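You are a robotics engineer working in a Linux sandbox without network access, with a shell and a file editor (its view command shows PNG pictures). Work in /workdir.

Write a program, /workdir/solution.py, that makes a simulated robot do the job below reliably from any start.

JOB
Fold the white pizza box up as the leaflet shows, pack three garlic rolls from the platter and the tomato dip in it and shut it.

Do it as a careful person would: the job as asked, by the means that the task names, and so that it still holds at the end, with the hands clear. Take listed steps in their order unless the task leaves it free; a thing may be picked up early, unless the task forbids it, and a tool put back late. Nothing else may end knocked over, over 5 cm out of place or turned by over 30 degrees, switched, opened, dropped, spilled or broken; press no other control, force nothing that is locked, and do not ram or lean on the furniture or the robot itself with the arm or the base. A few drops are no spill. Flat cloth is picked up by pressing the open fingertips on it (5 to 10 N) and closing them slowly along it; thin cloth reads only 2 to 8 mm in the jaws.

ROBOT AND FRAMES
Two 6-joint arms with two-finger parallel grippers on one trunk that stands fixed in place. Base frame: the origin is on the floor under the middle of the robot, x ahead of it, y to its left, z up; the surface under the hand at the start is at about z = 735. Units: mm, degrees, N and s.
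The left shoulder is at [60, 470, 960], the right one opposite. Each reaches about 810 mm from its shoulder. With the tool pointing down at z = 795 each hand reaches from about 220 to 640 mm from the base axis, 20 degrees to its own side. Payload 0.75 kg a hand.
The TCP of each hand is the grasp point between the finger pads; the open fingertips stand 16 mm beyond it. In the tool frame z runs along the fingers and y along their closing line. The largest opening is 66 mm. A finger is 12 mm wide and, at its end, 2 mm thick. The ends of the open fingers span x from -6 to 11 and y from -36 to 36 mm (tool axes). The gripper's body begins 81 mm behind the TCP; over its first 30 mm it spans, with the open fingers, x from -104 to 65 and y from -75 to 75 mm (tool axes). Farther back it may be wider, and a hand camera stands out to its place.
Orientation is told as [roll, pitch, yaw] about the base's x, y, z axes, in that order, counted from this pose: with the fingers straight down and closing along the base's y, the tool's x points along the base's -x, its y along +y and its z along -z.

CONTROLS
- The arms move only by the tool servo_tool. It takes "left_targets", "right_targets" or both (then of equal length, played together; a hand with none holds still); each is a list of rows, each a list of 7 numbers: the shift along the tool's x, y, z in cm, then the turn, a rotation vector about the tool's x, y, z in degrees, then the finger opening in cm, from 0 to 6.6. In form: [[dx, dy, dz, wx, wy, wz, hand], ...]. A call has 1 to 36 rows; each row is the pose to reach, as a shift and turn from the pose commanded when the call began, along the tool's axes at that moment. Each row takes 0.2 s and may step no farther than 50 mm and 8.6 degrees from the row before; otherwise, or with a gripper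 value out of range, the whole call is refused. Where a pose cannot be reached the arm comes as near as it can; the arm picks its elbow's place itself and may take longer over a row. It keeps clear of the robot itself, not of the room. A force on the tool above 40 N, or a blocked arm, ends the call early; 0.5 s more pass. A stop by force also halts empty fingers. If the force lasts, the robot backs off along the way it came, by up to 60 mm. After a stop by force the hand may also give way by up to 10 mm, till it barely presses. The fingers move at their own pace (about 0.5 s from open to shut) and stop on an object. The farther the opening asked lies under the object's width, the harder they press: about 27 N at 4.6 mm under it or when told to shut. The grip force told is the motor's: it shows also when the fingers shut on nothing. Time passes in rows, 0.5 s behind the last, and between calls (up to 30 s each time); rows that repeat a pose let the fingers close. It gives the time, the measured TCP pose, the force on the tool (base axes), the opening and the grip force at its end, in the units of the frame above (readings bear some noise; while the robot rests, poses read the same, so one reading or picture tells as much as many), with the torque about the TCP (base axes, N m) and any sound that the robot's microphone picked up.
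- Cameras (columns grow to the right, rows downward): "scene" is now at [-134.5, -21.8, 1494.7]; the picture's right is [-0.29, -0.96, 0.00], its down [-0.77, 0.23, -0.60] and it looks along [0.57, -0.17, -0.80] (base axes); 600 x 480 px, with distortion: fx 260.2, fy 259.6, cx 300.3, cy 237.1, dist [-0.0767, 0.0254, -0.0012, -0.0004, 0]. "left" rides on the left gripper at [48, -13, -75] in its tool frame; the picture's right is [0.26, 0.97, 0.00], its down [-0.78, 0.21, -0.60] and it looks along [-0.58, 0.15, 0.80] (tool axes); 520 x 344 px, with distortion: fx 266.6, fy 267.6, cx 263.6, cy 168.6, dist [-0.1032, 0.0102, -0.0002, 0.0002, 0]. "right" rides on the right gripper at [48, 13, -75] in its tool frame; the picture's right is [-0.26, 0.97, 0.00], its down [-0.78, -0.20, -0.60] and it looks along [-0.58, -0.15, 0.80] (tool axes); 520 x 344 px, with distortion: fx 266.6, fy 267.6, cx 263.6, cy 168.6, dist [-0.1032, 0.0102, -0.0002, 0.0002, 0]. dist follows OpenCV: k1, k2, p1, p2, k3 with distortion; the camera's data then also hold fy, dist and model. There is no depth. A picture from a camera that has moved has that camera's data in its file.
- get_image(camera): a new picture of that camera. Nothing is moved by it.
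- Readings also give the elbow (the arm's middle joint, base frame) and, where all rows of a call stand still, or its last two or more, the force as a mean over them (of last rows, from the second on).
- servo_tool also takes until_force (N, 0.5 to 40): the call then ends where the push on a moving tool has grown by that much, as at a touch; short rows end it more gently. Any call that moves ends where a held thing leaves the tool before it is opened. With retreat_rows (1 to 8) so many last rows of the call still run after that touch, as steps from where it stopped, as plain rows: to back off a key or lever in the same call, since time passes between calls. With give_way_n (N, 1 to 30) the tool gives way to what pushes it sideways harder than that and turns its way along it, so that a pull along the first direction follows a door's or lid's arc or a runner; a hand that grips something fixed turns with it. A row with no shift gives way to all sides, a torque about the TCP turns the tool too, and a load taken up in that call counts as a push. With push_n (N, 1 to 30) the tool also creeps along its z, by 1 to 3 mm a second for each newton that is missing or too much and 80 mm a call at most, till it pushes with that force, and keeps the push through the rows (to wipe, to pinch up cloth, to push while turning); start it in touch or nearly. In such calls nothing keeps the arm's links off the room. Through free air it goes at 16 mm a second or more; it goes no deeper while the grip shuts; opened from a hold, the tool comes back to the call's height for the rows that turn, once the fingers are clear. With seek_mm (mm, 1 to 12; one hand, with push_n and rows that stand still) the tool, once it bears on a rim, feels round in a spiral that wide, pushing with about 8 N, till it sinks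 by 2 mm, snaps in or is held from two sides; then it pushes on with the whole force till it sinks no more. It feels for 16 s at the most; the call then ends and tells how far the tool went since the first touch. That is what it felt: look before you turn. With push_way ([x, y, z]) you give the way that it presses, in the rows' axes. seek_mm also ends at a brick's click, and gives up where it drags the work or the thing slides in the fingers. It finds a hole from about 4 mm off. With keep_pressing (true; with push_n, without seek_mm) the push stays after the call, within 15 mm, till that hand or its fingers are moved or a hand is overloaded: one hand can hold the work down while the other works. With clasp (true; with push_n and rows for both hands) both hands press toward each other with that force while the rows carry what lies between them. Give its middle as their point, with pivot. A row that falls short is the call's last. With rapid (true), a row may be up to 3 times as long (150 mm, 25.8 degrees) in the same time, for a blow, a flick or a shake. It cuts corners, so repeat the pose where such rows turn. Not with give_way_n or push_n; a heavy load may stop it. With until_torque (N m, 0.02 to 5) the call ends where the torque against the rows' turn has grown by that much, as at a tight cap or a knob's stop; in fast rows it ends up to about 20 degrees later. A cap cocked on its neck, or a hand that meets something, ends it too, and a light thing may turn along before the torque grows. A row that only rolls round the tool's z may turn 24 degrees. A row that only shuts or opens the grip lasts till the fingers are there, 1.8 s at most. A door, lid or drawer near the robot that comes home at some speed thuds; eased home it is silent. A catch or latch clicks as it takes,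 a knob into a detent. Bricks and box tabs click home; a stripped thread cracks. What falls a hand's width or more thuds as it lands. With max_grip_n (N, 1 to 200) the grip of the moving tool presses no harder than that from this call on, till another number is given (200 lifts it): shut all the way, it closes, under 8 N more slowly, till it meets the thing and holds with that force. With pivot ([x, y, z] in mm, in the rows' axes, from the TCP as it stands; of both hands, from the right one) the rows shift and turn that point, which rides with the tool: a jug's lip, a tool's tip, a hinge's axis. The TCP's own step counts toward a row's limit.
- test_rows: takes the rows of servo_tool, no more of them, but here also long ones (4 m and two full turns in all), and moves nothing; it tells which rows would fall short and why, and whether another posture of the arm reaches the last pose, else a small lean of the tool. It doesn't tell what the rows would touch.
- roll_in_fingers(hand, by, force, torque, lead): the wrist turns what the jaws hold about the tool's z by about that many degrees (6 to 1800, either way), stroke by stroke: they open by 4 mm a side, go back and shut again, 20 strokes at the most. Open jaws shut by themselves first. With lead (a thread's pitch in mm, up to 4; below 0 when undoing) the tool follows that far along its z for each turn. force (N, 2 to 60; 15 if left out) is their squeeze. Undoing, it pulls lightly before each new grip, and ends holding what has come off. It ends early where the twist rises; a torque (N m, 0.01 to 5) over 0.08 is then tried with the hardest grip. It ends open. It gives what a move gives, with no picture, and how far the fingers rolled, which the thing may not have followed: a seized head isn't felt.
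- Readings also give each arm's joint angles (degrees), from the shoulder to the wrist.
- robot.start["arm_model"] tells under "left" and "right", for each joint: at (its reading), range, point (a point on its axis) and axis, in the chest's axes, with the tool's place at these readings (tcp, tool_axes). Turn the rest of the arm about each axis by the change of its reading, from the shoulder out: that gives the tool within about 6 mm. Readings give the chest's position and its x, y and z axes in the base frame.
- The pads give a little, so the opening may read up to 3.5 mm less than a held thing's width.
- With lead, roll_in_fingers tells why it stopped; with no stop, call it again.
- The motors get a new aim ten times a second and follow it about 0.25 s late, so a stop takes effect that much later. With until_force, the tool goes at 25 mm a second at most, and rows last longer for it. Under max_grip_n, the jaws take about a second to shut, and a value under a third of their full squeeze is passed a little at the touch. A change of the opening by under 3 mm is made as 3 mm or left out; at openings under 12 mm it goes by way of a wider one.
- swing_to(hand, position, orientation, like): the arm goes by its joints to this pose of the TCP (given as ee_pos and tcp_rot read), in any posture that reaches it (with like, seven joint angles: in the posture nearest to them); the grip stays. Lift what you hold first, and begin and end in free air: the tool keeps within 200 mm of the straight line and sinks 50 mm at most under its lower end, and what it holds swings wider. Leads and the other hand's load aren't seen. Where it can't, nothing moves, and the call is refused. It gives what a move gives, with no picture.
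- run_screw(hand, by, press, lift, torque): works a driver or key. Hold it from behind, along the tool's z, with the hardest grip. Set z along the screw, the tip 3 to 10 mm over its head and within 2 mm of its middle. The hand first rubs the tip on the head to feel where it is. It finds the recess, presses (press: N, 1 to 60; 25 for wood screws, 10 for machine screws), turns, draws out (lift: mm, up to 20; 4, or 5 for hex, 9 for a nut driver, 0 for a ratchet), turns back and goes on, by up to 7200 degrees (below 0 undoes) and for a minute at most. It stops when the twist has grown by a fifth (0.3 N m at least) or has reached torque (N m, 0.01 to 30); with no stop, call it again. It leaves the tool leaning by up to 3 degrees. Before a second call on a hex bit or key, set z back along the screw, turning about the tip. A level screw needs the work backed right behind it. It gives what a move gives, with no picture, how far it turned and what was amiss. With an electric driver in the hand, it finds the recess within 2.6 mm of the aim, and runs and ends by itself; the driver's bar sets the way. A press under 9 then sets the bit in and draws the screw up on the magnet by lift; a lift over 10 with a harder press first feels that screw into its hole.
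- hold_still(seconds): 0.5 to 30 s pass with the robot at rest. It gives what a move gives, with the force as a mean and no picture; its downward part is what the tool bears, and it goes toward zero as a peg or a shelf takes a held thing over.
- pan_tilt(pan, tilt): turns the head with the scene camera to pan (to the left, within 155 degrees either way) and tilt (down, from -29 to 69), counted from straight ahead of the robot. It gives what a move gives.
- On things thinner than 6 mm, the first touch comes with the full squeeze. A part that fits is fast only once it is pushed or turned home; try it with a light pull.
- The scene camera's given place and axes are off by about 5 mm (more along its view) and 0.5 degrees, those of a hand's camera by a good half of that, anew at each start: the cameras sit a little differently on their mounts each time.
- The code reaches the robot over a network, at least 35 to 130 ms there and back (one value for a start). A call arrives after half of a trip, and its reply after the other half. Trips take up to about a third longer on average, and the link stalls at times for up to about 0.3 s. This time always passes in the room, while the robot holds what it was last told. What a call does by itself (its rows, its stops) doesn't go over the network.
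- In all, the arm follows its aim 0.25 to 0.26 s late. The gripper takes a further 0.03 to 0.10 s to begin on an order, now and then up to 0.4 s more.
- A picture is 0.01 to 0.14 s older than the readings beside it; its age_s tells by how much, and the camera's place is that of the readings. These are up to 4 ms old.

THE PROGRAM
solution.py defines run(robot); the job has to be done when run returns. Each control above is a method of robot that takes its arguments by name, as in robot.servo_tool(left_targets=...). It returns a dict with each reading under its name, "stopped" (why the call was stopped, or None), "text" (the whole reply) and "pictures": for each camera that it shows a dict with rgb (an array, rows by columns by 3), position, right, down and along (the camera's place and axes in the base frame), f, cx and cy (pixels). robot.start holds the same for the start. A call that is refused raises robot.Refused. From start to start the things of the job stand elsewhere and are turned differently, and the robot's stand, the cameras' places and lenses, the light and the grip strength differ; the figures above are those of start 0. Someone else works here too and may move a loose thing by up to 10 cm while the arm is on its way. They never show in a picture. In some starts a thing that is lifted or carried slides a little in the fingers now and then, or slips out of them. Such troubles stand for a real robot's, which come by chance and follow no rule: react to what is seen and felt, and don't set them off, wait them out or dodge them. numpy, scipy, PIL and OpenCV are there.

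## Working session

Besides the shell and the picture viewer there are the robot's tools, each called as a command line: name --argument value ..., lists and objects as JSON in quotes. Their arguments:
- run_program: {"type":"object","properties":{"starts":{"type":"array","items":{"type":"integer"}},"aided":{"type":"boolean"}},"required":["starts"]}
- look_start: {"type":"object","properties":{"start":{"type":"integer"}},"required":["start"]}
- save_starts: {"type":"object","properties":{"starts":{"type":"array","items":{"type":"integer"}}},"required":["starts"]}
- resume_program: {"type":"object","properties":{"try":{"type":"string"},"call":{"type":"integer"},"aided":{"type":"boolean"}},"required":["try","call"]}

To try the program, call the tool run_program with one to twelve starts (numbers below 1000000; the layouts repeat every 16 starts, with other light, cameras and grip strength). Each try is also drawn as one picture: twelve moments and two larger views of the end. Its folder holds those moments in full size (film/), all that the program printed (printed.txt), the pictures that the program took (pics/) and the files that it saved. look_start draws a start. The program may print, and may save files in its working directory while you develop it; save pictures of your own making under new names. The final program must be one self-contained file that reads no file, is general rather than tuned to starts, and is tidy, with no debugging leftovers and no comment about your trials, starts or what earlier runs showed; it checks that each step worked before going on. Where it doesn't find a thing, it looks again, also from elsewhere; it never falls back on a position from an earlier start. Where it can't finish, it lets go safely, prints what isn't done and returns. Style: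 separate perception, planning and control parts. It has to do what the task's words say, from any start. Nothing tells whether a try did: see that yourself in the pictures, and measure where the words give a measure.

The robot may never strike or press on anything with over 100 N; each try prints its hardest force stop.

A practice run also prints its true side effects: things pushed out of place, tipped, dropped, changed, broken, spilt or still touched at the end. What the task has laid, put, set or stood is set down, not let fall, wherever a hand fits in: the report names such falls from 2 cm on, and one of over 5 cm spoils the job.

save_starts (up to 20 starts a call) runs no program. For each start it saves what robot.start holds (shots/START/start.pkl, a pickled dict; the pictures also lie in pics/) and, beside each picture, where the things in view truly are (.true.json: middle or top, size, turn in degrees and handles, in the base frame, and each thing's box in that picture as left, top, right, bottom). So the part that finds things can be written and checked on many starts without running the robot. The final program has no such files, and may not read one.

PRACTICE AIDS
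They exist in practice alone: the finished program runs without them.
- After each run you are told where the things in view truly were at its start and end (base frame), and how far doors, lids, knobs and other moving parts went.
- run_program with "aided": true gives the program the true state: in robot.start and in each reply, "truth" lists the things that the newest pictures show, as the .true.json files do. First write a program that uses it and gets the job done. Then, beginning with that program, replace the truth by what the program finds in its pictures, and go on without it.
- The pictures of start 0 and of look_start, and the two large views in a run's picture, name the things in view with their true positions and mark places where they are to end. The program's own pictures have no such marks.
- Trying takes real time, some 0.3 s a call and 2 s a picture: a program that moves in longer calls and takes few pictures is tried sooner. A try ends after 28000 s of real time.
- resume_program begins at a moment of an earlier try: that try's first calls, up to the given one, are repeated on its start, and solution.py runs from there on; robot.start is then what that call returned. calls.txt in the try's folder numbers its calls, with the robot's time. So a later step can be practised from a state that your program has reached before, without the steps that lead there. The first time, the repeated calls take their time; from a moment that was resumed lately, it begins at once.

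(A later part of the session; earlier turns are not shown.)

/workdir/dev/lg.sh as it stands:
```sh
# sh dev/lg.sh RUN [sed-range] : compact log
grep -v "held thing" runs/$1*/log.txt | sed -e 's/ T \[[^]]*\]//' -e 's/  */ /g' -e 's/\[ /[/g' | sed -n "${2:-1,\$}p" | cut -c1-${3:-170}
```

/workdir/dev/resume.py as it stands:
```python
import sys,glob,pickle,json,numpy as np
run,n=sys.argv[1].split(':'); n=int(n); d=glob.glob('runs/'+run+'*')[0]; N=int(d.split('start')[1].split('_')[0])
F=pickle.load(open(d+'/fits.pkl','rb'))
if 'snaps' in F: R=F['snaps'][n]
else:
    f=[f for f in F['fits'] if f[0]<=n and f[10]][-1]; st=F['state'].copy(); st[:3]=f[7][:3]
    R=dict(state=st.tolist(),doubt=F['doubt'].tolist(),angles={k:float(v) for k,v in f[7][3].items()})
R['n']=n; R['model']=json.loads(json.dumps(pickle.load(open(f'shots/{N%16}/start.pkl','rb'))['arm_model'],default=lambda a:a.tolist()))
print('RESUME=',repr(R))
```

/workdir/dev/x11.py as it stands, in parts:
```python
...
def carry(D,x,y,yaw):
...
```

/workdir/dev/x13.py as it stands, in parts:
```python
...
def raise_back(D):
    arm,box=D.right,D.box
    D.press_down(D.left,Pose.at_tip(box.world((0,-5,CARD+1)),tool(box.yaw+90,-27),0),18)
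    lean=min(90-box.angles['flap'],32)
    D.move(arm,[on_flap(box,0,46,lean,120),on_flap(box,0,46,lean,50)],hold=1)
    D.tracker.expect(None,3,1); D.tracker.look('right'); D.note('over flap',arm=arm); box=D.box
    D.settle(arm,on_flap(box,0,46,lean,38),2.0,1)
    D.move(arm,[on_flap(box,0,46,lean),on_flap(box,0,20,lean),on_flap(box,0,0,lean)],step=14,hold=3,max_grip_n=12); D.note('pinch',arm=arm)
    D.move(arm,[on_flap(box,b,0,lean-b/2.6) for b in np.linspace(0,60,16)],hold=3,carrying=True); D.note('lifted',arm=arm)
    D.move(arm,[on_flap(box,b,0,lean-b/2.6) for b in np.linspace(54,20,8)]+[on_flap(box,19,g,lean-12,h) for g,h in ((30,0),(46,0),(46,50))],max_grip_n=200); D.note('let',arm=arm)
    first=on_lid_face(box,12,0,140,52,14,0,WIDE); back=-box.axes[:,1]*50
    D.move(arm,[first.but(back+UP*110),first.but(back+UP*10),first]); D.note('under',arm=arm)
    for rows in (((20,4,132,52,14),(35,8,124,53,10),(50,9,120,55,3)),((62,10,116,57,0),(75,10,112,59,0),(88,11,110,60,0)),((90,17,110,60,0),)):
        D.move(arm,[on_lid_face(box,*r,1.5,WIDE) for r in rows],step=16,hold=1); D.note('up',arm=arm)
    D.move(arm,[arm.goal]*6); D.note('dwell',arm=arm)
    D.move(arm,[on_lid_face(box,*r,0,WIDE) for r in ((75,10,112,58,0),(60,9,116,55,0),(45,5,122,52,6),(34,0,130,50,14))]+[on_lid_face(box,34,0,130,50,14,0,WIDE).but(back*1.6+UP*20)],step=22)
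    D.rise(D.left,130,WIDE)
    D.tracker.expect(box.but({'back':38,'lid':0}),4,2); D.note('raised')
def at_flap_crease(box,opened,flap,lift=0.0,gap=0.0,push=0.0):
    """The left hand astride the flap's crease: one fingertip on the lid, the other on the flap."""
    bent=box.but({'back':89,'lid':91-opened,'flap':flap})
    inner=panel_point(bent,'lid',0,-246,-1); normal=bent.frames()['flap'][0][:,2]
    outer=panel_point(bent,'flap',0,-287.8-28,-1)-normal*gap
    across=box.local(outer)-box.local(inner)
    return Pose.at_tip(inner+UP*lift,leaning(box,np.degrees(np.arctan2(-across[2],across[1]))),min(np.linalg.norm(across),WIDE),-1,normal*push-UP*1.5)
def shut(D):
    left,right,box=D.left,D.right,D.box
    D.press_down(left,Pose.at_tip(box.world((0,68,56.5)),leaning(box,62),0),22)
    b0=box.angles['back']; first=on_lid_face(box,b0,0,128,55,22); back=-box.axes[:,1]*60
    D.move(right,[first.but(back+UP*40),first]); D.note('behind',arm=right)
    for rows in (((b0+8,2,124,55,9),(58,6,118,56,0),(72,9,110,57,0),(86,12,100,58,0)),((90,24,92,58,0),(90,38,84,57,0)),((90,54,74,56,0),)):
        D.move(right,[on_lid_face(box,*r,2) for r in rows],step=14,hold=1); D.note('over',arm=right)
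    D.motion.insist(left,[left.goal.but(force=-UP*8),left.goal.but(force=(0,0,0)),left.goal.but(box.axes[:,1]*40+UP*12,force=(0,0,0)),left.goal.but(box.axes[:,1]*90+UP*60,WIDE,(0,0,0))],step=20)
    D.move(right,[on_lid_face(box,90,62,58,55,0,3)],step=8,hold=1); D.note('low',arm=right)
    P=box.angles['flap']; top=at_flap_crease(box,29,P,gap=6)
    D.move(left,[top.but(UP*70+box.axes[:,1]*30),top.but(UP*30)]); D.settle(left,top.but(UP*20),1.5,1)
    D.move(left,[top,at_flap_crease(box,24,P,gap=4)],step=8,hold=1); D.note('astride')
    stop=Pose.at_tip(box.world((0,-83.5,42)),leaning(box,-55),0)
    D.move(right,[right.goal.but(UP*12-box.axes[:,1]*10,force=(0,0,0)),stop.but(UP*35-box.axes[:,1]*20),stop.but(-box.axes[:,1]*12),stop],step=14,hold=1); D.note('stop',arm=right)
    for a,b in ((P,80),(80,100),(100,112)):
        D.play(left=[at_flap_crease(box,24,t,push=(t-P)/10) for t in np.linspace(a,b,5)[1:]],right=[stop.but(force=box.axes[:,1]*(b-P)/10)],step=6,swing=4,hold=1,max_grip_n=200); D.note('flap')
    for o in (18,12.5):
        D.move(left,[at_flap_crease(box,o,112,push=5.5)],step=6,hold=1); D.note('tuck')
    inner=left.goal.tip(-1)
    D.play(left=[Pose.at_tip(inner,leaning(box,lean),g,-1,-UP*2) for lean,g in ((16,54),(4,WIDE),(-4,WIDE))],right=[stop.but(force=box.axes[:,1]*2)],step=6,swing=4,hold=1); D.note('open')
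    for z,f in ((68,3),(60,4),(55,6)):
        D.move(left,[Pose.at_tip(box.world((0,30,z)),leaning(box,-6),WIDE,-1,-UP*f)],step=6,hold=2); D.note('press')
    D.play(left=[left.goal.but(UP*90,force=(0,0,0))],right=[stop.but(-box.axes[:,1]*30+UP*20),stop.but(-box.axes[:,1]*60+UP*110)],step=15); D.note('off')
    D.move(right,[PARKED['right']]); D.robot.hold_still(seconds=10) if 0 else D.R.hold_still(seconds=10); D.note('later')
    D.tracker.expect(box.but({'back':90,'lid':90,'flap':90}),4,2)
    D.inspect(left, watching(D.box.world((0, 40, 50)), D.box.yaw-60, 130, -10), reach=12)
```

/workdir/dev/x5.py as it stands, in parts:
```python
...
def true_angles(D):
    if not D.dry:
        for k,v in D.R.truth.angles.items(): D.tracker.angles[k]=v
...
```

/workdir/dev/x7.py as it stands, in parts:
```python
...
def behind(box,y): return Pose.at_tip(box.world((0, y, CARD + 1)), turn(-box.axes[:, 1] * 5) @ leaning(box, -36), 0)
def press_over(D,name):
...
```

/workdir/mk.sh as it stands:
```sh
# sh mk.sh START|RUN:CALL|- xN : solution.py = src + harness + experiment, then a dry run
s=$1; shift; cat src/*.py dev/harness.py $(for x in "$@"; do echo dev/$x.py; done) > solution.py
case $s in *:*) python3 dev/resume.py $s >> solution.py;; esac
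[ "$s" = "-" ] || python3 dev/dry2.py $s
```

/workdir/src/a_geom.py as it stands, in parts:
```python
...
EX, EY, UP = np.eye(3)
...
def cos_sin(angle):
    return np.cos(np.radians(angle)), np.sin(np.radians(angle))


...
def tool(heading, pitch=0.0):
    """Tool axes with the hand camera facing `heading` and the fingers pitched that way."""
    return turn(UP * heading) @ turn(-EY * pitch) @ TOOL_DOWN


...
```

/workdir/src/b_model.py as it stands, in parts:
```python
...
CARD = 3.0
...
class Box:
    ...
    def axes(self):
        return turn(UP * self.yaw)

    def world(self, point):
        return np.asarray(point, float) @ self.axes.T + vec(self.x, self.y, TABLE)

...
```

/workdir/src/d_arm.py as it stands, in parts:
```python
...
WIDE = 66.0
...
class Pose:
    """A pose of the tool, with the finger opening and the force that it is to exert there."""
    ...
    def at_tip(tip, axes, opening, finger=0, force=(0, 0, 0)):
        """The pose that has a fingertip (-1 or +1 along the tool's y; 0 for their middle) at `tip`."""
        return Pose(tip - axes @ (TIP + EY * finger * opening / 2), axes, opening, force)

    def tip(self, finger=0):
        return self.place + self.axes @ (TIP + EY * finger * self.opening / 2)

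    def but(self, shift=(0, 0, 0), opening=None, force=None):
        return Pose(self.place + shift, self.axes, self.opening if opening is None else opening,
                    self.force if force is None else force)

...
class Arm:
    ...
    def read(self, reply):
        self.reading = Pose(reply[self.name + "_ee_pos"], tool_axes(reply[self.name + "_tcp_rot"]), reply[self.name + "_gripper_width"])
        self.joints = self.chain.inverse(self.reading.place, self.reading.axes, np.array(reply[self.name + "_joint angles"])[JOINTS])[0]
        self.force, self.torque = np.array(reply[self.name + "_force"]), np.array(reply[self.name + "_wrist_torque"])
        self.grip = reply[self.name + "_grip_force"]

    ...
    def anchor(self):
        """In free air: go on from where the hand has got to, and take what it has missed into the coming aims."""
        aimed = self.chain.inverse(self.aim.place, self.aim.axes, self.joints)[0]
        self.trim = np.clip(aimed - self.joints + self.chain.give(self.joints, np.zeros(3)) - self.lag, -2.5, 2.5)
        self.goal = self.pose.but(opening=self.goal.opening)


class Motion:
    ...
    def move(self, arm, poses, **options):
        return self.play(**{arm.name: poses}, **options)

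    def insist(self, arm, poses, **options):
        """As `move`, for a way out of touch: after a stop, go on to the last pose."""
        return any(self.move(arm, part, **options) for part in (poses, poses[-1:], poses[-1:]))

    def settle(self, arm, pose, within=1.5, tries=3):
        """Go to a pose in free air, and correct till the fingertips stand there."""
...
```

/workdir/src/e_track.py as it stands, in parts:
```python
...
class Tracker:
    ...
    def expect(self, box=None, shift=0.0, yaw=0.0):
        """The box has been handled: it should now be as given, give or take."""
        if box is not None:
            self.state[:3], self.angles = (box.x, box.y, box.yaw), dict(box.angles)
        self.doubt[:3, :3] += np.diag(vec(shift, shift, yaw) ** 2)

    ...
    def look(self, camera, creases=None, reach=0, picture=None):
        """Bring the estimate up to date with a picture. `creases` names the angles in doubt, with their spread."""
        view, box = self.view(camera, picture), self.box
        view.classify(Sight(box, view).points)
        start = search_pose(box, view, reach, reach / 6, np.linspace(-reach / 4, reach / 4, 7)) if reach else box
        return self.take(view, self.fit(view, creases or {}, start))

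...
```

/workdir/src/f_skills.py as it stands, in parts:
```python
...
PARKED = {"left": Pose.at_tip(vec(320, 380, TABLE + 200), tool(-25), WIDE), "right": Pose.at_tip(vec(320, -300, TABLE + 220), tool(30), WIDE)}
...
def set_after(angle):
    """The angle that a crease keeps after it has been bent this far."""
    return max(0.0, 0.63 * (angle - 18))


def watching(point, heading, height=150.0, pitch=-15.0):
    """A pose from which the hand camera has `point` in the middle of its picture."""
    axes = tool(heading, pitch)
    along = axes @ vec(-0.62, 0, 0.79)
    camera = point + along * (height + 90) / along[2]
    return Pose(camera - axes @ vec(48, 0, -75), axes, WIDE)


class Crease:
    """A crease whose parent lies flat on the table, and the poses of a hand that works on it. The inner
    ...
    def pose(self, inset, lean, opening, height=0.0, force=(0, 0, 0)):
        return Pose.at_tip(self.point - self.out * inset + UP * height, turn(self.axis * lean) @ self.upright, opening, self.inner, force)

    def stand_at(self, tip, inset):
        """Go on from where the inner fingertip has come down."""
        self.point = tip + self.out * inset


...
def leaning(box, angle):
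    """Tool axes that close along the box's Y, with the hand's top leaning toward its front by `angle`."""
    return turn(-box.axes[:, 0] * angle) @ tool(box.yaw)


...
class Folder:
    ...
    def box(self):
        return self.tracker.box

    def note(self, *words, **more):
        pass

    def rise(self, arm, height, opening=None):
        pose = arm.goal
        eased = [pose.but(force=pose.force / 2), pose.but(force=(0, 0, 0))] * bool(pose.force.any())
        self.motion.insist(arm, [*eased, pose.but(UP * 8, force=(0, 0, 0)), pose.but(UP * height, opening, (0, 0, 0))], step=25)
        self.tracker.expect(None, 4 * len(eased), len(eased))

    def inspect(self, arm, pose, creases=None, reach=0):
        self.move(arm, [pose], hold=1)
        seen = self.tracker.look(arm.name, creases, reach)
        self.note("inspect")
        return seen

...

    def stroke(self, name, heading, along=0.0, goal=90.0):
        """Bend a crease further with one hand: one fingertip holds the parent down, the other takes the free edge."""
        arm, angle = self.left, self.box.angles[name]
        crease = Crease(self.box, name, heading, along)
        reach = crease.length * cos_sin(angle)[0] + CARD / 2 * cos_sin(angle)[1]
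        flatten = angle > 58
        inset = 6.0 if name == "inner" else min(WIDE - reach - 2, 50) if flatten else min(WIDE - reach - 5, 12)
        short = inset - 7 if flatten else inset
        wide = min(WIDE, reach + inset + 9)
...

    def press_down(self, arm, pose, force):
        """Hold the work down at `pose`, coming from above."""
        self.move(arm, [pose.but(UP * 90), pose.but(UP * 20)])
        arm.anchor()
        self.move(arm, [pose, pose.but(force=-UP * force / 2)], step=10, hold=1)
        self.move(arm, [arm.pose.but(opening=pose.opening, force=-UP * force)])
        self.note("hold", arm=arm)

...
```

resume_program --try "037_start4" --call 252 --aided true

```text
start 4: the program ran to its end; ended at 838 s after 177 calls; force stops 0; side effects: none; picture: runs/039_start4/film.png
truly, at the start (base frame, mm): white pizza box middle [407.0, 173.0, 736.0], turned -178.0 degrees; garlic roll middle [378.0, -264.0, 760.0], turned -163.0 degrees; white pizza box inside top [407.0, 172.0, 738.0], turned -178.0 degrees; garlic roll middle [452.0, -295.0, 760.0], turned -123.0 degrees; garlic roll middle [305.0, -233.0, 760.0], turned 157.0 degrees; tomato dip middle [525.0, -326.0, 760.0], turned -113.0 degrees; white pizza box right back ear middle [303.0, 62.0, 736.0], turned to 0.0 degrees (shut 90.0, open 0.0); white pizza box back wall middle [411.0, 65.0, 736.0], turned to -0.0 degrees (shut 90.0, open 0.0); white pizza box right lid wing middle [318.0, -45.0, 736.0], turned to 0.0 degrees (shut 90.0, open 0.0); white pizza box lid middle [415.0, -38.0, 736.0], turned to 0.0 degrees (shut 90.0, open 0.0); white pizza box right side middle [299.0, 169.0, 736.0], turned to -0.0 degrees (shut 90.0, open 0.0); platter middle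 [415.0, -280.0, 741.0], turned -113.0 degrees; white pizza box left back ear middle [519.0, 70.0, 736.0], turned to 0.0 degrees (shut 90.0, open 0.0); white pizza box left lid wing middle [513.0, -37.0, 736.0], turned to 0.0 degrees (shut 90.0, open 0.0); white pizza box lid flap middle [419.0, -136.0, 736.0], turned to 0.0 degrees (shut 90.0, open 0.0); white pizza box left side middle [515.0, 178.0, 736.0], turned to -0.0 degrees (shut 90.0, open 0.0)
truly, at the end (base frame, mm): white pizza box middle [389.0, 262.0, 736.0], turned 180.0 degrees; garlic roll middle [378.0, -264.0, 760.0], turned -163.0 degrees; garlic roll middle [452.0, -295.0, 760.0], turned -123.0 degrees; garlic roll middle [305.0, -233.0, 760.0], turned 157.0 degrees; tomato dip middle [525.0, -326.0, 760.0], turned -113.0 degrees; white pizza box lid flap middle [389.0, 315.0, 893.0], turned to 5.7 degrees (shut 90.0, open 0.0); white pizza box lid middle [389.0, 235.0, 835.0], turned to 60.4 degrees (shut 90.0, open 0.0); white pizza box right lid wing middle [291.0, 237.0, 839.0], turned to -4.2 degrees (shut 90.0, open 0.0); white pizza box wall top middle [389.0, 341.0, 789.0], turned to 94.8 degrees (shut 90.0, open 0.0); white pizza box inner wall middle [389.0, 337.0, 763.0], turned to 84.4 degrees (shut 90.0, open 0.0); white pizza box front wall middle [389.0, 344.0, 763.0], turned to 89.5 degrees (shut 90.0, open 0.0); white pizza box right side middle [307.0, 263.0, 763.0], turned to 89.7 degrees (shut 90.0, open 0.0); white pizza box back wall middle [389.0, 177.0, 763.0], turned to 82.4 degrees (shut 90.0, open 0.0); platter middle [415.0, -280.0, 741.0], turned -113.0 degrees
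truly, parts that move: white pizza box right back ear turns from 90 (shut) to 0 (open) degrees: 0 at the start, 0 to 90.6 on the way, 89.1 at the end; white pizza box back wall turns from 90 (shut) to 0 (open) degrees: -0 at the start, -0.1 to 90.5 on the way, 82.4 at the end; white pizza box right lid wing turns from 90 (shut) to 0 (open) degrees: 0 at the start, -18.4 to 72 on the way, -4.2 at the end; white pizza box lid turns from 90 (shut) to 0 (open) degrees: 0 at the start, -0.4 to 89.1 on the way, 60.4 at the end; white pizza box right side turns from 90 (shut) to 0 (open) degrees: -0 at the start, -0 to 91.4 on the way, 89.7 at the end; white pizza box left back ear turns from 90 (shut) to 0 (open) degrees: 0 at the start, 0 to 90.1 on the way, 89.7 at the end; white pizza box left lid wing turns from 90 (shut) to 0 (open) degrees: 0 at the start, 0 to 165.1 on the way, 93 at the end; white pizza box lid flap turns from 90 (shut) to 0 (open) degrees: 0 at the start, -15.5 to 93.4 on the way, 5.7 at the end
429 838s inspect fit 3 0.02 REJECTED est (385,203,-0) B=90 L=90 P=90 Wf=93 Wn=25 FIX T FIX I FIX B FIX L FIX P FIX Wn | (389,262,0) B=82 L=60 P=6 Wf=93 Wn=-4
```

```bash
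cd /workdir && sh dev/lg.sh 039
```

```text
254 481s inspect fit 109 0.80 est (393,313,1) | (401,313,0) 
256 484s hover near wing fit 57 0.92 est (393,314,1) | (401,313,0) 
259 489s down tip [-70 -220 2] F [2 -4 20] g 66/0 | (401,313,0) 
260 491s squeeze tip [-72 -219 2] F [-2 0 21] g 53/9 | (399,312,0) 
262 494s lean 12 p29 tip [-72 -219 2] F [-4 4 28] g 52/15 | (399,312,0) Wn=18
263 497s lean 20 p27 tip [-72 -219 2] F [-5 5 29] g 52/16 | (399,312,0) Wn=27
264 499s lean 28 p26 tip [-73 -219 2] F [-6 7 29] g 50/11 | (399,312,0) Wn=36
267 504s set fit 60 0.91 est (394,311,1) Wn=12 | (402,310,0) Wn=13
270 509s down tip [-69 -214 2] F [3 -5 27] g 66/0 | (402,310,0) Wn=13
271 510s squeeze tip [-71 -214 2] F [-1 -3 27] g 54/11 | (401,310,0) Wn=14
272 512s lean 18 p26 tip [-71 -214 2] F [-2 -1 25] g 51/12 | (401,310,0) Wn=39
273 515s lean 36 p26 tip [-78 -214 3] F [-6 1 27] g 43/9 | (401,310,0) Wn=58
274 516s lean 54 p21 tip [-82 -214 3] F [-11 8 32] g 40/11 | (401,310,0) Wn=72
277 522s set fit 57 0.86 est (398,309,1) Wn=33 | (407,309,0) Wn=34
280 527s hover far wing fit 39 0.80 est (399,310,1) Wn=33 | (407,309,0) Wn=34
283 532s down tip [60 -216 1] F [7 -7 20] g 66/0 | (407,309,0) Wn=34
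284 533s squeeze tip [60 -216 1] F [4 -5 23] g 58/9 | (407,309,0) Wn=34
286 538s lean 12 p27 tip [59 -216 2] F [7 -5 26] g 57/14 | (407,309,0) Wf=19 Wn=34
287 540s lean 20 p27 tip [59 -216 2] F [5 -5 27] g 56/14 | (407,309,0) Wf=30 Wn=34
288 541s lean 28 p32 tip [66 -216 3] F [8 -6 17] g 48/5 | (405,310,0) Wf=35 Wn=34
291 546s set fit 41 0.85 est (395,313,-0) Wf=11 Wn=33 | (400,312,0) Wf=14 Wn=34
294 551s down tip [56 -214 2] F [5 -5 22] g 66/0 | (400,312,0) Wf=14 Wn=34
295 553s squeeze tip [56 -214 1] F [8 -7 25] g 58/14 | (399,312,0) Wf=14 Wn=34
296 555s lean 18 p24 tip [56 -214 2] F [5 -5 27] g 55/12 | (399,312,0) Wf=42 Wn=34
297 557s lean 36 p26 tip [62 -214 3] F [10 -8 21] g 46/9 | (397,313,0) Wf=62 Wn=34
298 559s lean 54 p29 tip [73 -214 3] F [9 -5 22] g 39/12 | (390,317,-1) Wf=72 Wn=34
301 565s set fit 17 0.35 REJECTED est (395,313,-0) Wf=31 Wn=33 | (386,318,0) Wf=33 Wn=34
306 577s hold tip [8 -288 3] F [2 5 22] g 0/26 | (386,318,0) Wf=33 Wn=34
310 584s push 96 r36 fit 65 0.41 REJECTED est (395,313,-0) Wf=31 Wn=33 FIX Wf | (386,318,0) Wf=76 Wn=34
311 586s push 134 r33 tip [45 -207 26] F [3 0 6] g 36/2 | (386,318,0) Wf=110 Wn=34
312 588s press 160 r37 tip [36 -207 15] F [3 -1 4] g 30/2 | (385,318,0) Wf=148 Wn=34
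313 590s press 169 r37 tip [34 -207 10] F [3 -1 5] g 30/2 | (385,318,0) Wf=164 Wn=34
316 595s set fit 14 0.35 REJECTED est (395,313,-0) Wf=91 Wn=33 | (385,318,0) Wf=93 Wn=34
319 602s push 103 r43 tip [-28 -213 49] F [-1 1 1] g 66/0 | (385,318,0) Wf=93 Wn=25
320 605s push 144 r41 tip [-21 -213 27] F [0 0 2] g 30/0 | (385,318,0) Wf=93 Wn=25
321 606s press 154 r38 tip [-20 -212 19] F [-3 2 1] g 30/0 | (385,318,0) Wf=93 Wn=25
322 608s press 167 r35 tip [-20 -211 11] F [-1 1 2] g 30/0 | (385,318,0) Wf=93 Wn=25
325 613s set fit 61 0.87 est (379,317,-0) Wf=91 Wn=91 FIX Wn | (385,318,0) Wf=93 Wn=25
329 624s hover flap fit 51 0.85 est (379,318,-0) Wf=91 Wn=25 | (385,317,0) Wf=93 Wn=25
332 629s down tip [-7 -272 2] F [1 -3 25] g 66/0 | (385,317,0) Wf=93 Wn=25
333 630s squeeze tip [-8 -273 2] F [6 -11 23] g 57/9 | (385,317,0) Wf=93 Wn=25
335 635s lean 12 p25 tip [-4 -274 2] F [8 -11 23] g 56/14 | (385,319,-1) P=18 Wf=93 Wn=25
336 637s lean 20 p25 tip [-4 -274 2] F [7 -12 24] g 54/13 | (385,319,-1) P=28 Wf=93 Wn=25
337 639s lean 28 p26 tip [-6 -282 3] F [4 -12 23] g 46/12 | (384,324,-1) P=34 Wf=93 Wn=25
340 644s set fit 44 0.79 est (376,332,-1) P=16 Wf=91 Wn=25 | (383,332,-1) P=13 Wf=93 Wn=25
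343 649s down tip [-3 -275 2] F [4 -6 24] g 62/0 | (383,332,-1) P=13 Wf=93 Wn=25
344 651s squeeze tip [-3 -275 2] F [1 -5 24] g 54/12 | (383,332,-1) P=13 Wf=93 Wn=25
345 653s lean 18 p24 tip [-4 -275 2] F [4 -7 29] g 52/12 | (383,332,-1) P=36 Wf=93 Wn=25
346 655s lean 36 p28 tip [-4 -280 3] F [3 -10 19] g 46/9 | (383,333,-1) P=55 Wf=93 Wn=25
347 657s lean 54 p29 tip [-4 -285 3] F [4 -10 25] g 41/12 | (385,340,-2) P=67 Wf=93 Wn=25
350 662s set fit 38 0.68 est (377,341,-1) P=35 Wf=91 Wn=25 | (386,342,-2) P=31 Wf=93 Wn=25
353 668s down tip [-7 -274 2] F [2 -4 24] g 58/0 | (386,342,-2) P=31 Wf=93 Wn=25
354 670s squeeze tip [-6 -274 1] F [5 -7 25] g 48/12 | (386,342,-2) P=31 Wf=93 Wn=25
355 672s lean 18 p24 tip [-7 -274 2] F [4 -5 27] g 36/0 | (386,342,-2) P=70 Wf=93 Wn=25
358 676s set fit 42 0.72 est (377,346,-2) P=36 Wf=91 Wn=25 | (385,346,-2) P=34 Wf=93 Wn=25
361 682s down tip [-5 -273 1] F [3 -6 27] g 57/0 | (385,346,-2) P=34 Wf=93 Wn=25
362 683s squeeze tip [-5 -272 1] F [1 -2 29] g 35/3 | (385,346,-2) P=56 Wf=93 Wn=25
363 685s lean 18 p21 tip [-6 -273 2] F [0 -1 29] g 23/0 | (385,346,-2) P=90 Wf=93 Wn=25
366 690s set fit 39 0.65 est (377,351,-2) P=45 Wf=91 Wn=25 | (384,351,-2) P=44 Wf=93 Wn=25
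369 695s down tip [-5 -275 2] F [4 -5 25] g 53/0 | (384,351,-2) P=44 Wf=93 Wn=25
370 697s squeeze tip [-5 -275 2] F [1 1 30] g 32/3 | (384,351,-2) P=57 Wf=93 Wn=25
371 699s lean 18 p21 tip [-5 -275 2] F [2 0 27] g 18/0 | (384,351,-2) P=93 Wf=93 Wn=25
374 703s set fit 36 0.67 est (376,354,-1) P=49 Wf=91 Wn=25 | (384,355,-2) P=47 Wf=93 Wn=25
375 706s MARK tip [-5 -313 111] F [1 0 -2] g 66/0 | (384,355,-2) P=47 Wf=93 Wn=25
377 709s inspect fit 96 0.49 est (376,355,-1) P=49 Wf=91 Wn=25 | (384,355,-2) P=47 Wf=93 Wn=25
380 717s pinch tip [-89 7 23] F [0 0 2] g 2/33 | (382,355,-2 z2 t1) P=47 Wf=93 Wn=25
381 720s carried tip [-87 8 23] F [-1 2 5] g 2/33 | (391,202,-1 z2 t1) P=47 Wf=93 Wn=25
384 726s inspect fit 115 0.56 est (386,204,-0) P=49 Wf=91 Wn=25 | (391,202,-1) P=47 Wf=93 Wn=25
387 733s hold tip [-6 -2 4] F [1 -1 20] g 0/25 | (391,202,-1) P=47 Wf=93 Wn=25
389 736s over flap fit 54 0.55 est (385,203,-0) P=49 Wf=91 Wn=25 FIX Eff | (391,202,-1) P=47 Wf=93 Wn=25
391 742s pinch tip [-3 -292 15] F [-2 -1 1] g 2/14 | (391,202,-1) P=56 Wf=93 Wn=25
392 747s lifted tip [-5 -192 186] F [-5 -5 -4] g 2/14 | (391,202,-1) B=50 L=9 P=23 Wf=93 Wn=25
393 750s let tip [-2 -301 127] F [2 2 0] g 46/0 | (391,202,-1) B=16 P=44 Wf=93 Wn=25
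394 753s under tip [-7 -251 53] F [-2 -2 2] g 66/0 | (391,202,-1) B=16 P=44 Wf=93 Wn=25
395 756s up tip [-3 -162 172] F [-2 -4 0] g 66/1 | (391,202,-1) B=16 L=9 P=44 Wf=93 Wn=25
396 759s up tip [-4 -50 206] F [-3 -5 4] g 66/1 | (391,202,-1) B=90 L=6 P=-2 Wf=93 Wn=25
397 760s up tip [-4 -33 203] F [-3 -4 4] g 66/2 | (391,202,-1) B=90 L=14 P=-15 Wf=93 Wn=25
398 762s dwell tip [-4 -32 202] F [-3 -4 5] g 66/2 | (391,202,-1) B=90 L=14 P=-16 Wf=93 Wn=25
400 768s raised tip [-4 -5 137] F [0 0 -2] g 66/0 | (391,202,-1) B=37 P=12 Wf=93 Wn=25
402 772s inspect fit 87 0.44 REJECTED est (385,203,-0) B=37 P=12 Wf=93 Wn=25 | (391,202,-1) B=37 P=12 Wf=93 Wn=25
402 772s MARK tip [-101 33 142] F [2 -2 0] g 66/0 | (391,202,-1) B=37 P=12 Wf=93 Wn=25
405 778s hold tip [-6 68 53] F [0 -2 20] g 0/26 | (391,202,-1) B=37 P=12 Wf=93 Wn=25
406 780s behind tip [-6 -239 91] F [-3 -2 1] g 0/26 | (391,202,-1) B=37 P=12 Wf=93 Wn=25
407 784s over tip [-6 -72 156] F [-2 -4 1] g 0/26 | (391,202,-1) B=90 L=5 P=12 Wf=93 Wn=25
408 786s over tip [-3 -32 127] F [-3 -6 3] g 0/26 | (391,202,-1) B=90 L=33 P=12 Wf=93 Wn=25
409 788s over tip [-4 -22 104] F [-4 -5 4] g 0/26 | (391,202,-1) B=90 L=49 P=12 Wf=93 Wn=25
411 791s low tip [-7 -29 86] F [0 2 4] g 0/26 | (391,203,-1) B=90 L=59 P=12 Wf=93 Wn=25
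414 798s astride tip [-8 51 111] F [2 -1 0] g 66/0 | (391,203,-1) B=90 L=68 P=12 Wf=93 Wn=20
415 801s stop tip [-5 -83 44] F [-3 -4 1] g 0/26 | (391,203,-1) B=90 L=66 P=12 Wf=93 Wn=22
416 804s flap tip [-10 36 96] F [2 0 0] g 56/0 | (391,209,-1) B=90 L=75 P=13 Wf=93 Wn=8
417 806s flap tip [-10 25 97] F [3 -1 0] g 48/0 | (392,210,-1) B=90 L=75 P=13 Wf=93 Wn=9
418 808s flap tip [-10 19 98] F [2 -2 1] g 45/0 | (392,212,-1) B=90 L=74 P=13 Wf=93 Wn=11
419 810s tuck tip [-10 23 83] F [0 -1 3] g 44/0 | (393,216,-1) B=90 L=81 P=13 Wf=93
420 811s tuck tip [-11 25 72] F [0 -1 3] g 44/0 | (393,216,-1) B=90 L=87 P=13 Wf=93 Wn=-18
421 814s open tip [-10 13 80] F [-2 0 1] g 66/0 | (394,250,0) B=90 L=78 P=11 Wf=93 Wn=-4
422 815s press tip [-8 16 70] F [-1 1 1] g 66/0 | (394,250,0) B=90 L=82 P=11 Wf=93 Wn=-4
423 817s press tip [-8 17 61] F [2 0 5] g 66/0 | (393,250,0) B=90 L=88 P=11 Wf=93 Wn=-4
424 818s press tip [-8 17 59] F [0 0 13] g 66/0 | (393,250,0) B=90 L=89 P=-3 Wf=93 Wn=-4
425 821s off tip [-5 11 148] F [1 0 -2] g 66/0 | (390,254,0) B=83 L=61 P=2 Wf=93 Wn=-4
427 835s later tip [-4 10 149] F [0 0 -1] g 66/0 | (390,254,0) B=82 L=60 P=2 Wf=93 Wn=-4
429 838s inspect fit 3 0.02 REJECTED est (385,203,-0) B=90 L=90 P=90 Wf=93 Wn=25 FIX T FIX I FIX B FIX L FIX P FIX Wn | (389,262,0) B=82 L=60 P=6 Wf=93 Wn=-4
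```

View /workdir/runs/039_start4/film.png

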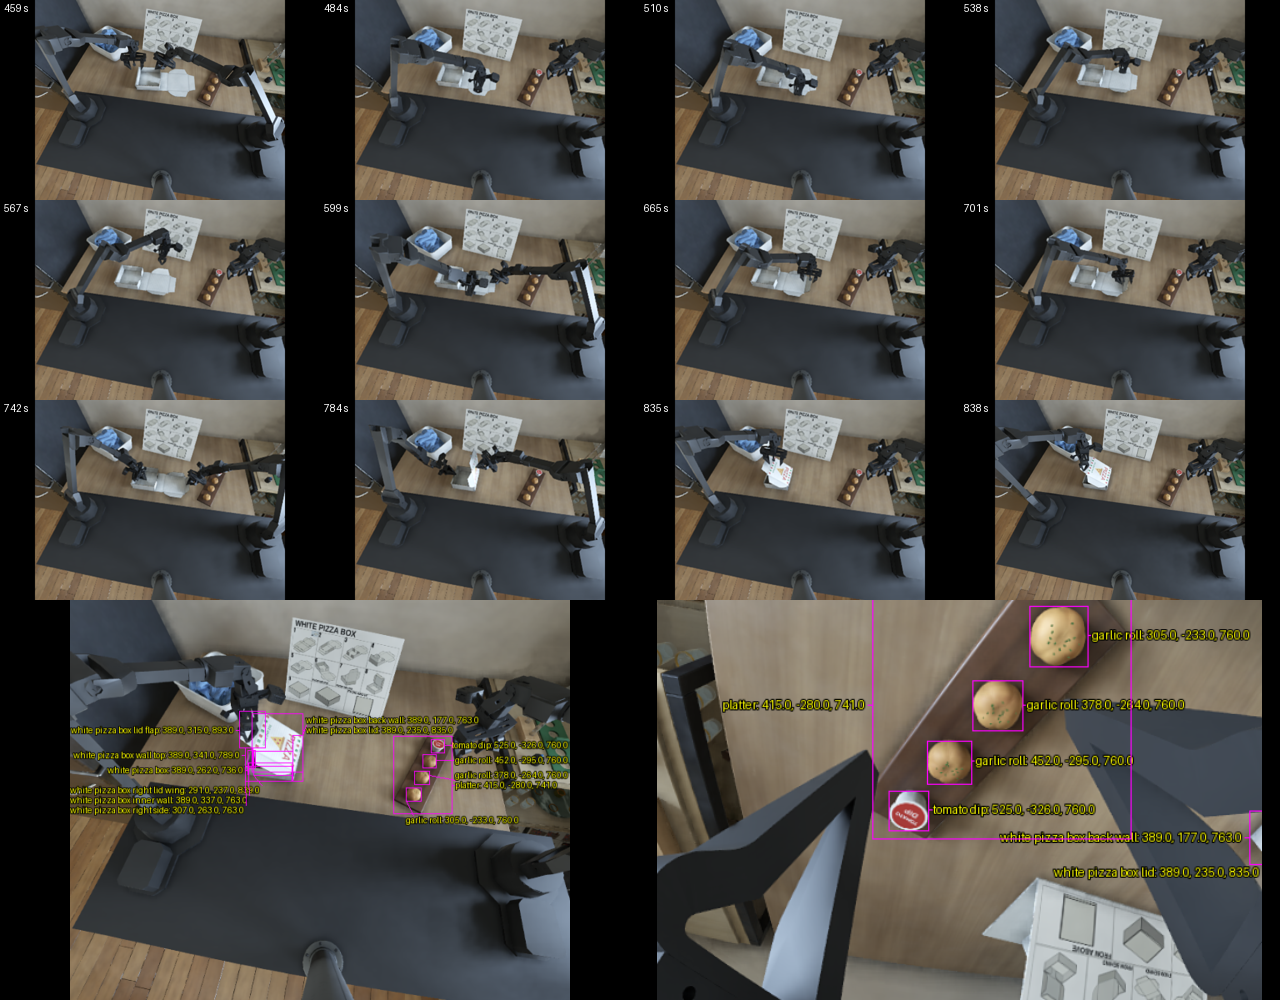

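```bash
cd /workdir
python3 - <<'E'
import re
s=open('src/f_skills.py').read()
a=s.index('    def stroke('); b=s.index('    def press_down(')
new='''    def stroke(self, name, heading, along=0.0):
        """Bend a crease further with one hand: one fingertip holds the parent down, the other takes the free edge."""
        arm, angle = self.left, self.box.angles[name]
        crease = Crease(self.box, name, heading, along)
        reach = crease.length * cos_sin(angle)[0] + CARD / 2 * cos_sin(angle)[1]
        inset = 6.0 if name == "inner" else min(WIDE - reach - 5, 12)
        wide = min(WIDE, reach + inset + 9)
        level = -np.degrees(CARD / wide) if angle < 12 else 0.0
        low = crease.length * cos_sin(angle)[1] + 12
        self.move(arm, [crease.pose(inset, level, wide, low + 4)], step=15)
        self.settle(arm, crease.pose(inset, level, wide, low), 2.0, 1)
        arm.anchor()
        press = 23.0
        self.move(arm, [crease.pose(inset, level, wide, height, -UP * force) for height, force in ((16, 0), (6, 0), (0, 0), (0, 7), (0, press))], step=8, hold=1)
        self.note("down", crease, inset)
        crease.stand_at(arm.pose.tip(crease.inner), inset)

        def hold(lean, opening, asked=None, pull=2.0, share=1.0):
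            force = -UP * press * share - crease.out * pull
            return crease.pose(inset, lean, opening, 0, force).but(opening=opening if asked is None else max(asked, 0))

        def pressing(poses, **options):
            nonlocal press
            went = self.move(arm, poses, **options)
            press = float(np.clip(press + 0.7 * (28 - np.linalg.norm(arm.force)), 14, 32)) if went else 20.0
            return went

        def lift(leans, swing):
            for lean in leans:
                chord = arm.reading.opening
                went = pressing([hold(lean, chord, chord - 14)], swing=swing)
                self.note("lean %d p%d" % (lean, press), crease, inset)
                if not went or arm.grip < 3:
                    break
            return lean

        chord = reach + inset
        pressing([hold(level, chord, chord - 14, 0)], hold=4, max_grip_n=9 if angle < 3 else 13)
        self.note("squeeze", crease, inset)
        chord = arm.reading.opening
        if name == "inner":
            pressing([hold(level + 2, chord, chord - 14)], swing=1, hold=1, max_grip_n=12)
            lean = lift(np.linspace(0, 36 - angle, 4)[1:], 1.8)
            reached = angle + lean + 2
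        elif angle < 3:
            pressing([hold(level + 2, chord, chord - 14)], swing=1, hold=1, max_grip_n=15)
            lean = lift((12, 20, 28), 1.5)
            reached = lean + 2
        elif name == "flap" and angle > 24:
            lean, reached = lift((16,), 3), 102
            pressing([hold(lean, g) for g in np.linspace(arm.reading.opening, inset + 3, 8)[1:]], hold=2, max_grip_n=200)
            self.note("close", crease, inset)
        else:
            lean = lift((18, 36, 54), 3)
            reached = angle + lean + 3
        openings = np.linspace(arm.reading.opening, WIDE, 7)
        self.motion.insist(arm, [hold(lean, g, pull=0, share=share) for g, share in zip(openings, np.linspace(0.8, 0.4, 7))], step=20)
        self.motion.insist(arm, [hold(0, WIDE, pull=0, share=0.3), crease.pose(inset, 0, WIDE, 25), crease.pose(inset, 0, WIDE, 70)], step=20)
        self.tracker.expect(self.box.but({name: max(angle, set_after(reached))}), 8, 2)
        self.tracker.look("left", {name: 12}, 20)
        self.note("set")

    def fold_flat(self, name, heading, goal, along=0.0):
        crease = Crease(self.box, name, heading, along)
        self.move(self.left, [crease.pose(6, 0, WIDE, 110), crease.pose(6, 0, WIDE, 60)], hold=1)
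        self.tracker.look("left")
        self.note("hover " + name)
        for _ in range(6):
            if self.box.angles[name] >= goal:
                break
            self.stroke(name, heading, along)
        self.rise(self.left, 40)

'''
open('src/f_skills.py','w').write(s[:a]+new+s[b:])
s=open('dev/x13.py').read()
s=s.replace("D.press_down(D.left,Pose.at_tip(box.world((0,-5,CARD+1)),tool(box.yaw+90,-27),0),18)","D.press_down(D.left,Pose.at_tip(box.world((0,68,56.5)),leaning(box,62),0),22)")
s=s.replace("    D.rise(D.left,130,WIDE)\n","    D.rise(D.left,90,WIDE)\n")
s=s.replace("-287.8-28,-1)-normal*gap","-287.8-32,-1)-normal*gap").replace("0,-246,-1)","0,-250,-1)")
s=s.replace(",right=[stop.but(force=box.axes[:,1]*(b-P)/10)]","").replace(",right=[stop.but(force=box.axes[:,1]*2)]","").replace("push=(t-P)/10","push=(t-P)/20").replace("push=5.5","push=2.5").replace("112","108").replace("(0,0,-108)","(0,0,-112)")
s=s.replace("(75,10,108,","(75,10,112,")
open('dev/x13.py','w').write(s)
E
cat > dev/x14.py <<'E'
@guarded
def run(D):
    true_angles(D); D.only=['back','lid','flap','far wing','near wing']
    D.tracker.expect(None,10,3)
    D.inspect(D.left,watching(D.box.world((0, -100, 0)), -70, 150, 10),reach=24)
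    D.press_down(D.right,behind(D.box,-283),24); D.tracker.expect(None, 3, 1); D.tracker.look("left"); D.note('held')
    press_over(D,'far wing'); press_over(D,'near wing'); D.rise(D.right,110); D.move(D.right,[PARKED['right']])
    D.fold_flat('flap',0,45); D.note('MARK')
    D.inspect(D.left, watching(D.box.world((0, -20, 0)), 0, 150, -10), reach=24)
    carry(D,385,200,0)
    D.inspect(D.left, watching(D.box.world((0, -20, 0)), 0, 150, -10), reach=24)
    raise_back(D); true_angles(D)
    D.inspect(D.left, watching(D.box.world((0, 0, 0)), -20, 150, -10), reach=12); D.note('MARK')
    shut(D)
E
sh mk.sh 039_start4:300 x5 x7 x11 x13 x14 2>&1 | grep -v table; sed -n 295,304p runs/039_start4/calls.txt | cut -c1-100
```

```text
dry ok 98 calls
295 553.0 s servo_tool
296 555.0 s servo_tool
297 557.2 s servo_tool
298 559.1 s servo_tool
299 561.2 s servo_tool
300 564.8 s servo_tool
301 565.0 s get_image
302 567.1 s servo_tool
303 570.2 s servo_tool
304 573.9 s servo_tool
```

resume_program --try "039_start4" --call 300 --aided true

```text
start 4: the program ran to its end; ended at 812 s after 115 calls; force stops 1, the hardest at 49 N; side effects: none; picture: runs/040_start4/film.png
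truly, at the start (base frame, mm): white pizza box middle [407.0, 173.0, 736.0], turned -178.0 degrees; garlic roll middle [378.0, -264.0, 760.0], turned -163.0 degrees; white pizza box inside top [407.0, 172.0, 738.0], turned -178.0 degrees; garlic roll middle [452.0, -295.0, 760.0], turned -123.0 degrees; garlic roll middle [305.0, -233.0, 760.0], turned 157.0 degrees; tomato dip middle [525.0, -326.0, 760.0], turned -113.0 degrees; white pizza box right back ear middle [303.0, 62.0, 736.0], turned to 0.0 degrees (shut 90.0, open 0.0); white pizza box back wall middle [411.0, 65.0, 736.0], turned to -0.0 degrees (shut 90.0, open 0.0); white pizza box right lid wing middle [318.0, -45.0, 736.0], turned to 0.0 degrees (shut 90.0, open 0.0); white pizza box lid middle [415.0, -38.0, 736.0], turned to 0.0 degrees (shut 90.0, open 0.0); white pizza box right side middle [299.0, 169.0, 736.0], turned to -0.0 degrees (shut 90.0, open 0.0); platter middle [415.0, -280.0, 741.0], turned -113.0 degrees; white pizza box left back ear middle [519.0, 70.0, 736.0], turned to 0.0 degrees (shut 90.0, open 0.0); white pizza box left lid wing middle [513.0, -37.0, 736.0], turned to 0.0 degrees (shut 90.0, open 0.0); white pizza box lid flap middle [419.0, -136.0, 736.0], turned to 0.0 degrees (shut 90.0, open 0.0); white pizza box left side middle [515.0, 178.0, 736.0], turned to -0.0 degrees (shut 90.0, open 0.0)
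truly, at the end (base frame, mm): white pizza box middle [385.0, 112.0, 736.0], turned -179.0 degrees; garlic roll middle [395.0, -239.0, 760.0], turned -162.0 degrees; white pizza box inside top [385.0, 110.0, 738.0], turned -179.0 degrees; garlic roll middle [469.0, -266.0, 760.0], turned -123.0 degrees; garlic roll middle [322.0, -203.0, 760.0], turned 157.0 degrees; tomato dip middle [542.0, -298.0, 760.0], turned -113.0 degrees; white pizza box wall top middle [383.0, 190.0, 789.0], turned to 94.1 degrees (shut 90.0, open 0.0); white pizza box front wall middle [383.0, 193.0, 763.0], turned to 89.5 degrees (shut 90.0, open 0.0); white pizza box inner wall middle [383.0, 186.0, 763.0], turned to 85.1 degrees (shut 90.0, open 0.0); white pizza box right side middle [304.0, 110.0, 763.0], turned to 91.0 degrees (shut 90.0, open 0.0); platter middle [432.0, -251.0, 741.0], turned -113.0 degrees; white pizza box lid flap middle [386.0, 47.0, 946.0], turned to -2.5 degrees (shut 90.0, open 0.0); white pizza box left side middle [466.0, 113.0, 763.0], turned to 90.1 degrees (shut 90.0, open 0.0); white pizza box right lid wing middle [312.0, 38.0, 849.0], turned to 98.6 degrees (shut 90.0, open 0.0); white pizza box left lid wing middle [460.0, 41.0, 849.0], turned to 97.9 degrees (shut 90.0, open 0.0); white pizza box lid middle [386.0, 20.0, 852.0], turned to 54.9 degrees (shut 90.0, open 0.0)
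truly, parts that move: white pizza box right back ear turns from 90 (shut) to 0 (open) degrees: 0 at the start, 0 to 90 on the way, 88.4 at the end; white pizza box back wall turns from 90 (shut) to 0 (open) degrees: -0 at the start, -0.9 to 90.5 on the way, 58.5 at the end; white pizza box right lid wing turns from 90 (shut) to 0 (open) degrees: 0 at the start, 0 to 172 on the way, 98.6 at the end; white pizza box lid turns from 90 (shut) to 0 (open) degrees: 0 at the start, -1.8 to 89.1 on the way, 54.9 at the end; white pizza box right side turns from 90 (shut) to 0 (open) degrees: -0 at the start, -0 to 91.4 on the way, 91 at the end; white pizza box left back ear turns from 90 (shut) to 0 (open) degrees: 0 at the start, 0 to 90.9 on the way, 88.7 at the end; white pizza box left lid wing turns from 90 (shut) to 0 (open) degrees: 0 at the start, 0 to 172 on the way, 97.9 at the end; white pizza box lid flap turns from 90 (shut) to 0 (open) degrees: 0 at the start, -74.9 to 98.7 on the way, -2.5 at the end
415 812s inspect fit 18 0.09 REJECTED est (384,203,-0) B=90 L=90 P=90 Wf=98 Wn=99 FIX B FIX L FIX P | (385,112,1) B=58 L=55 P=-2 Wf=98 Wn=99
```

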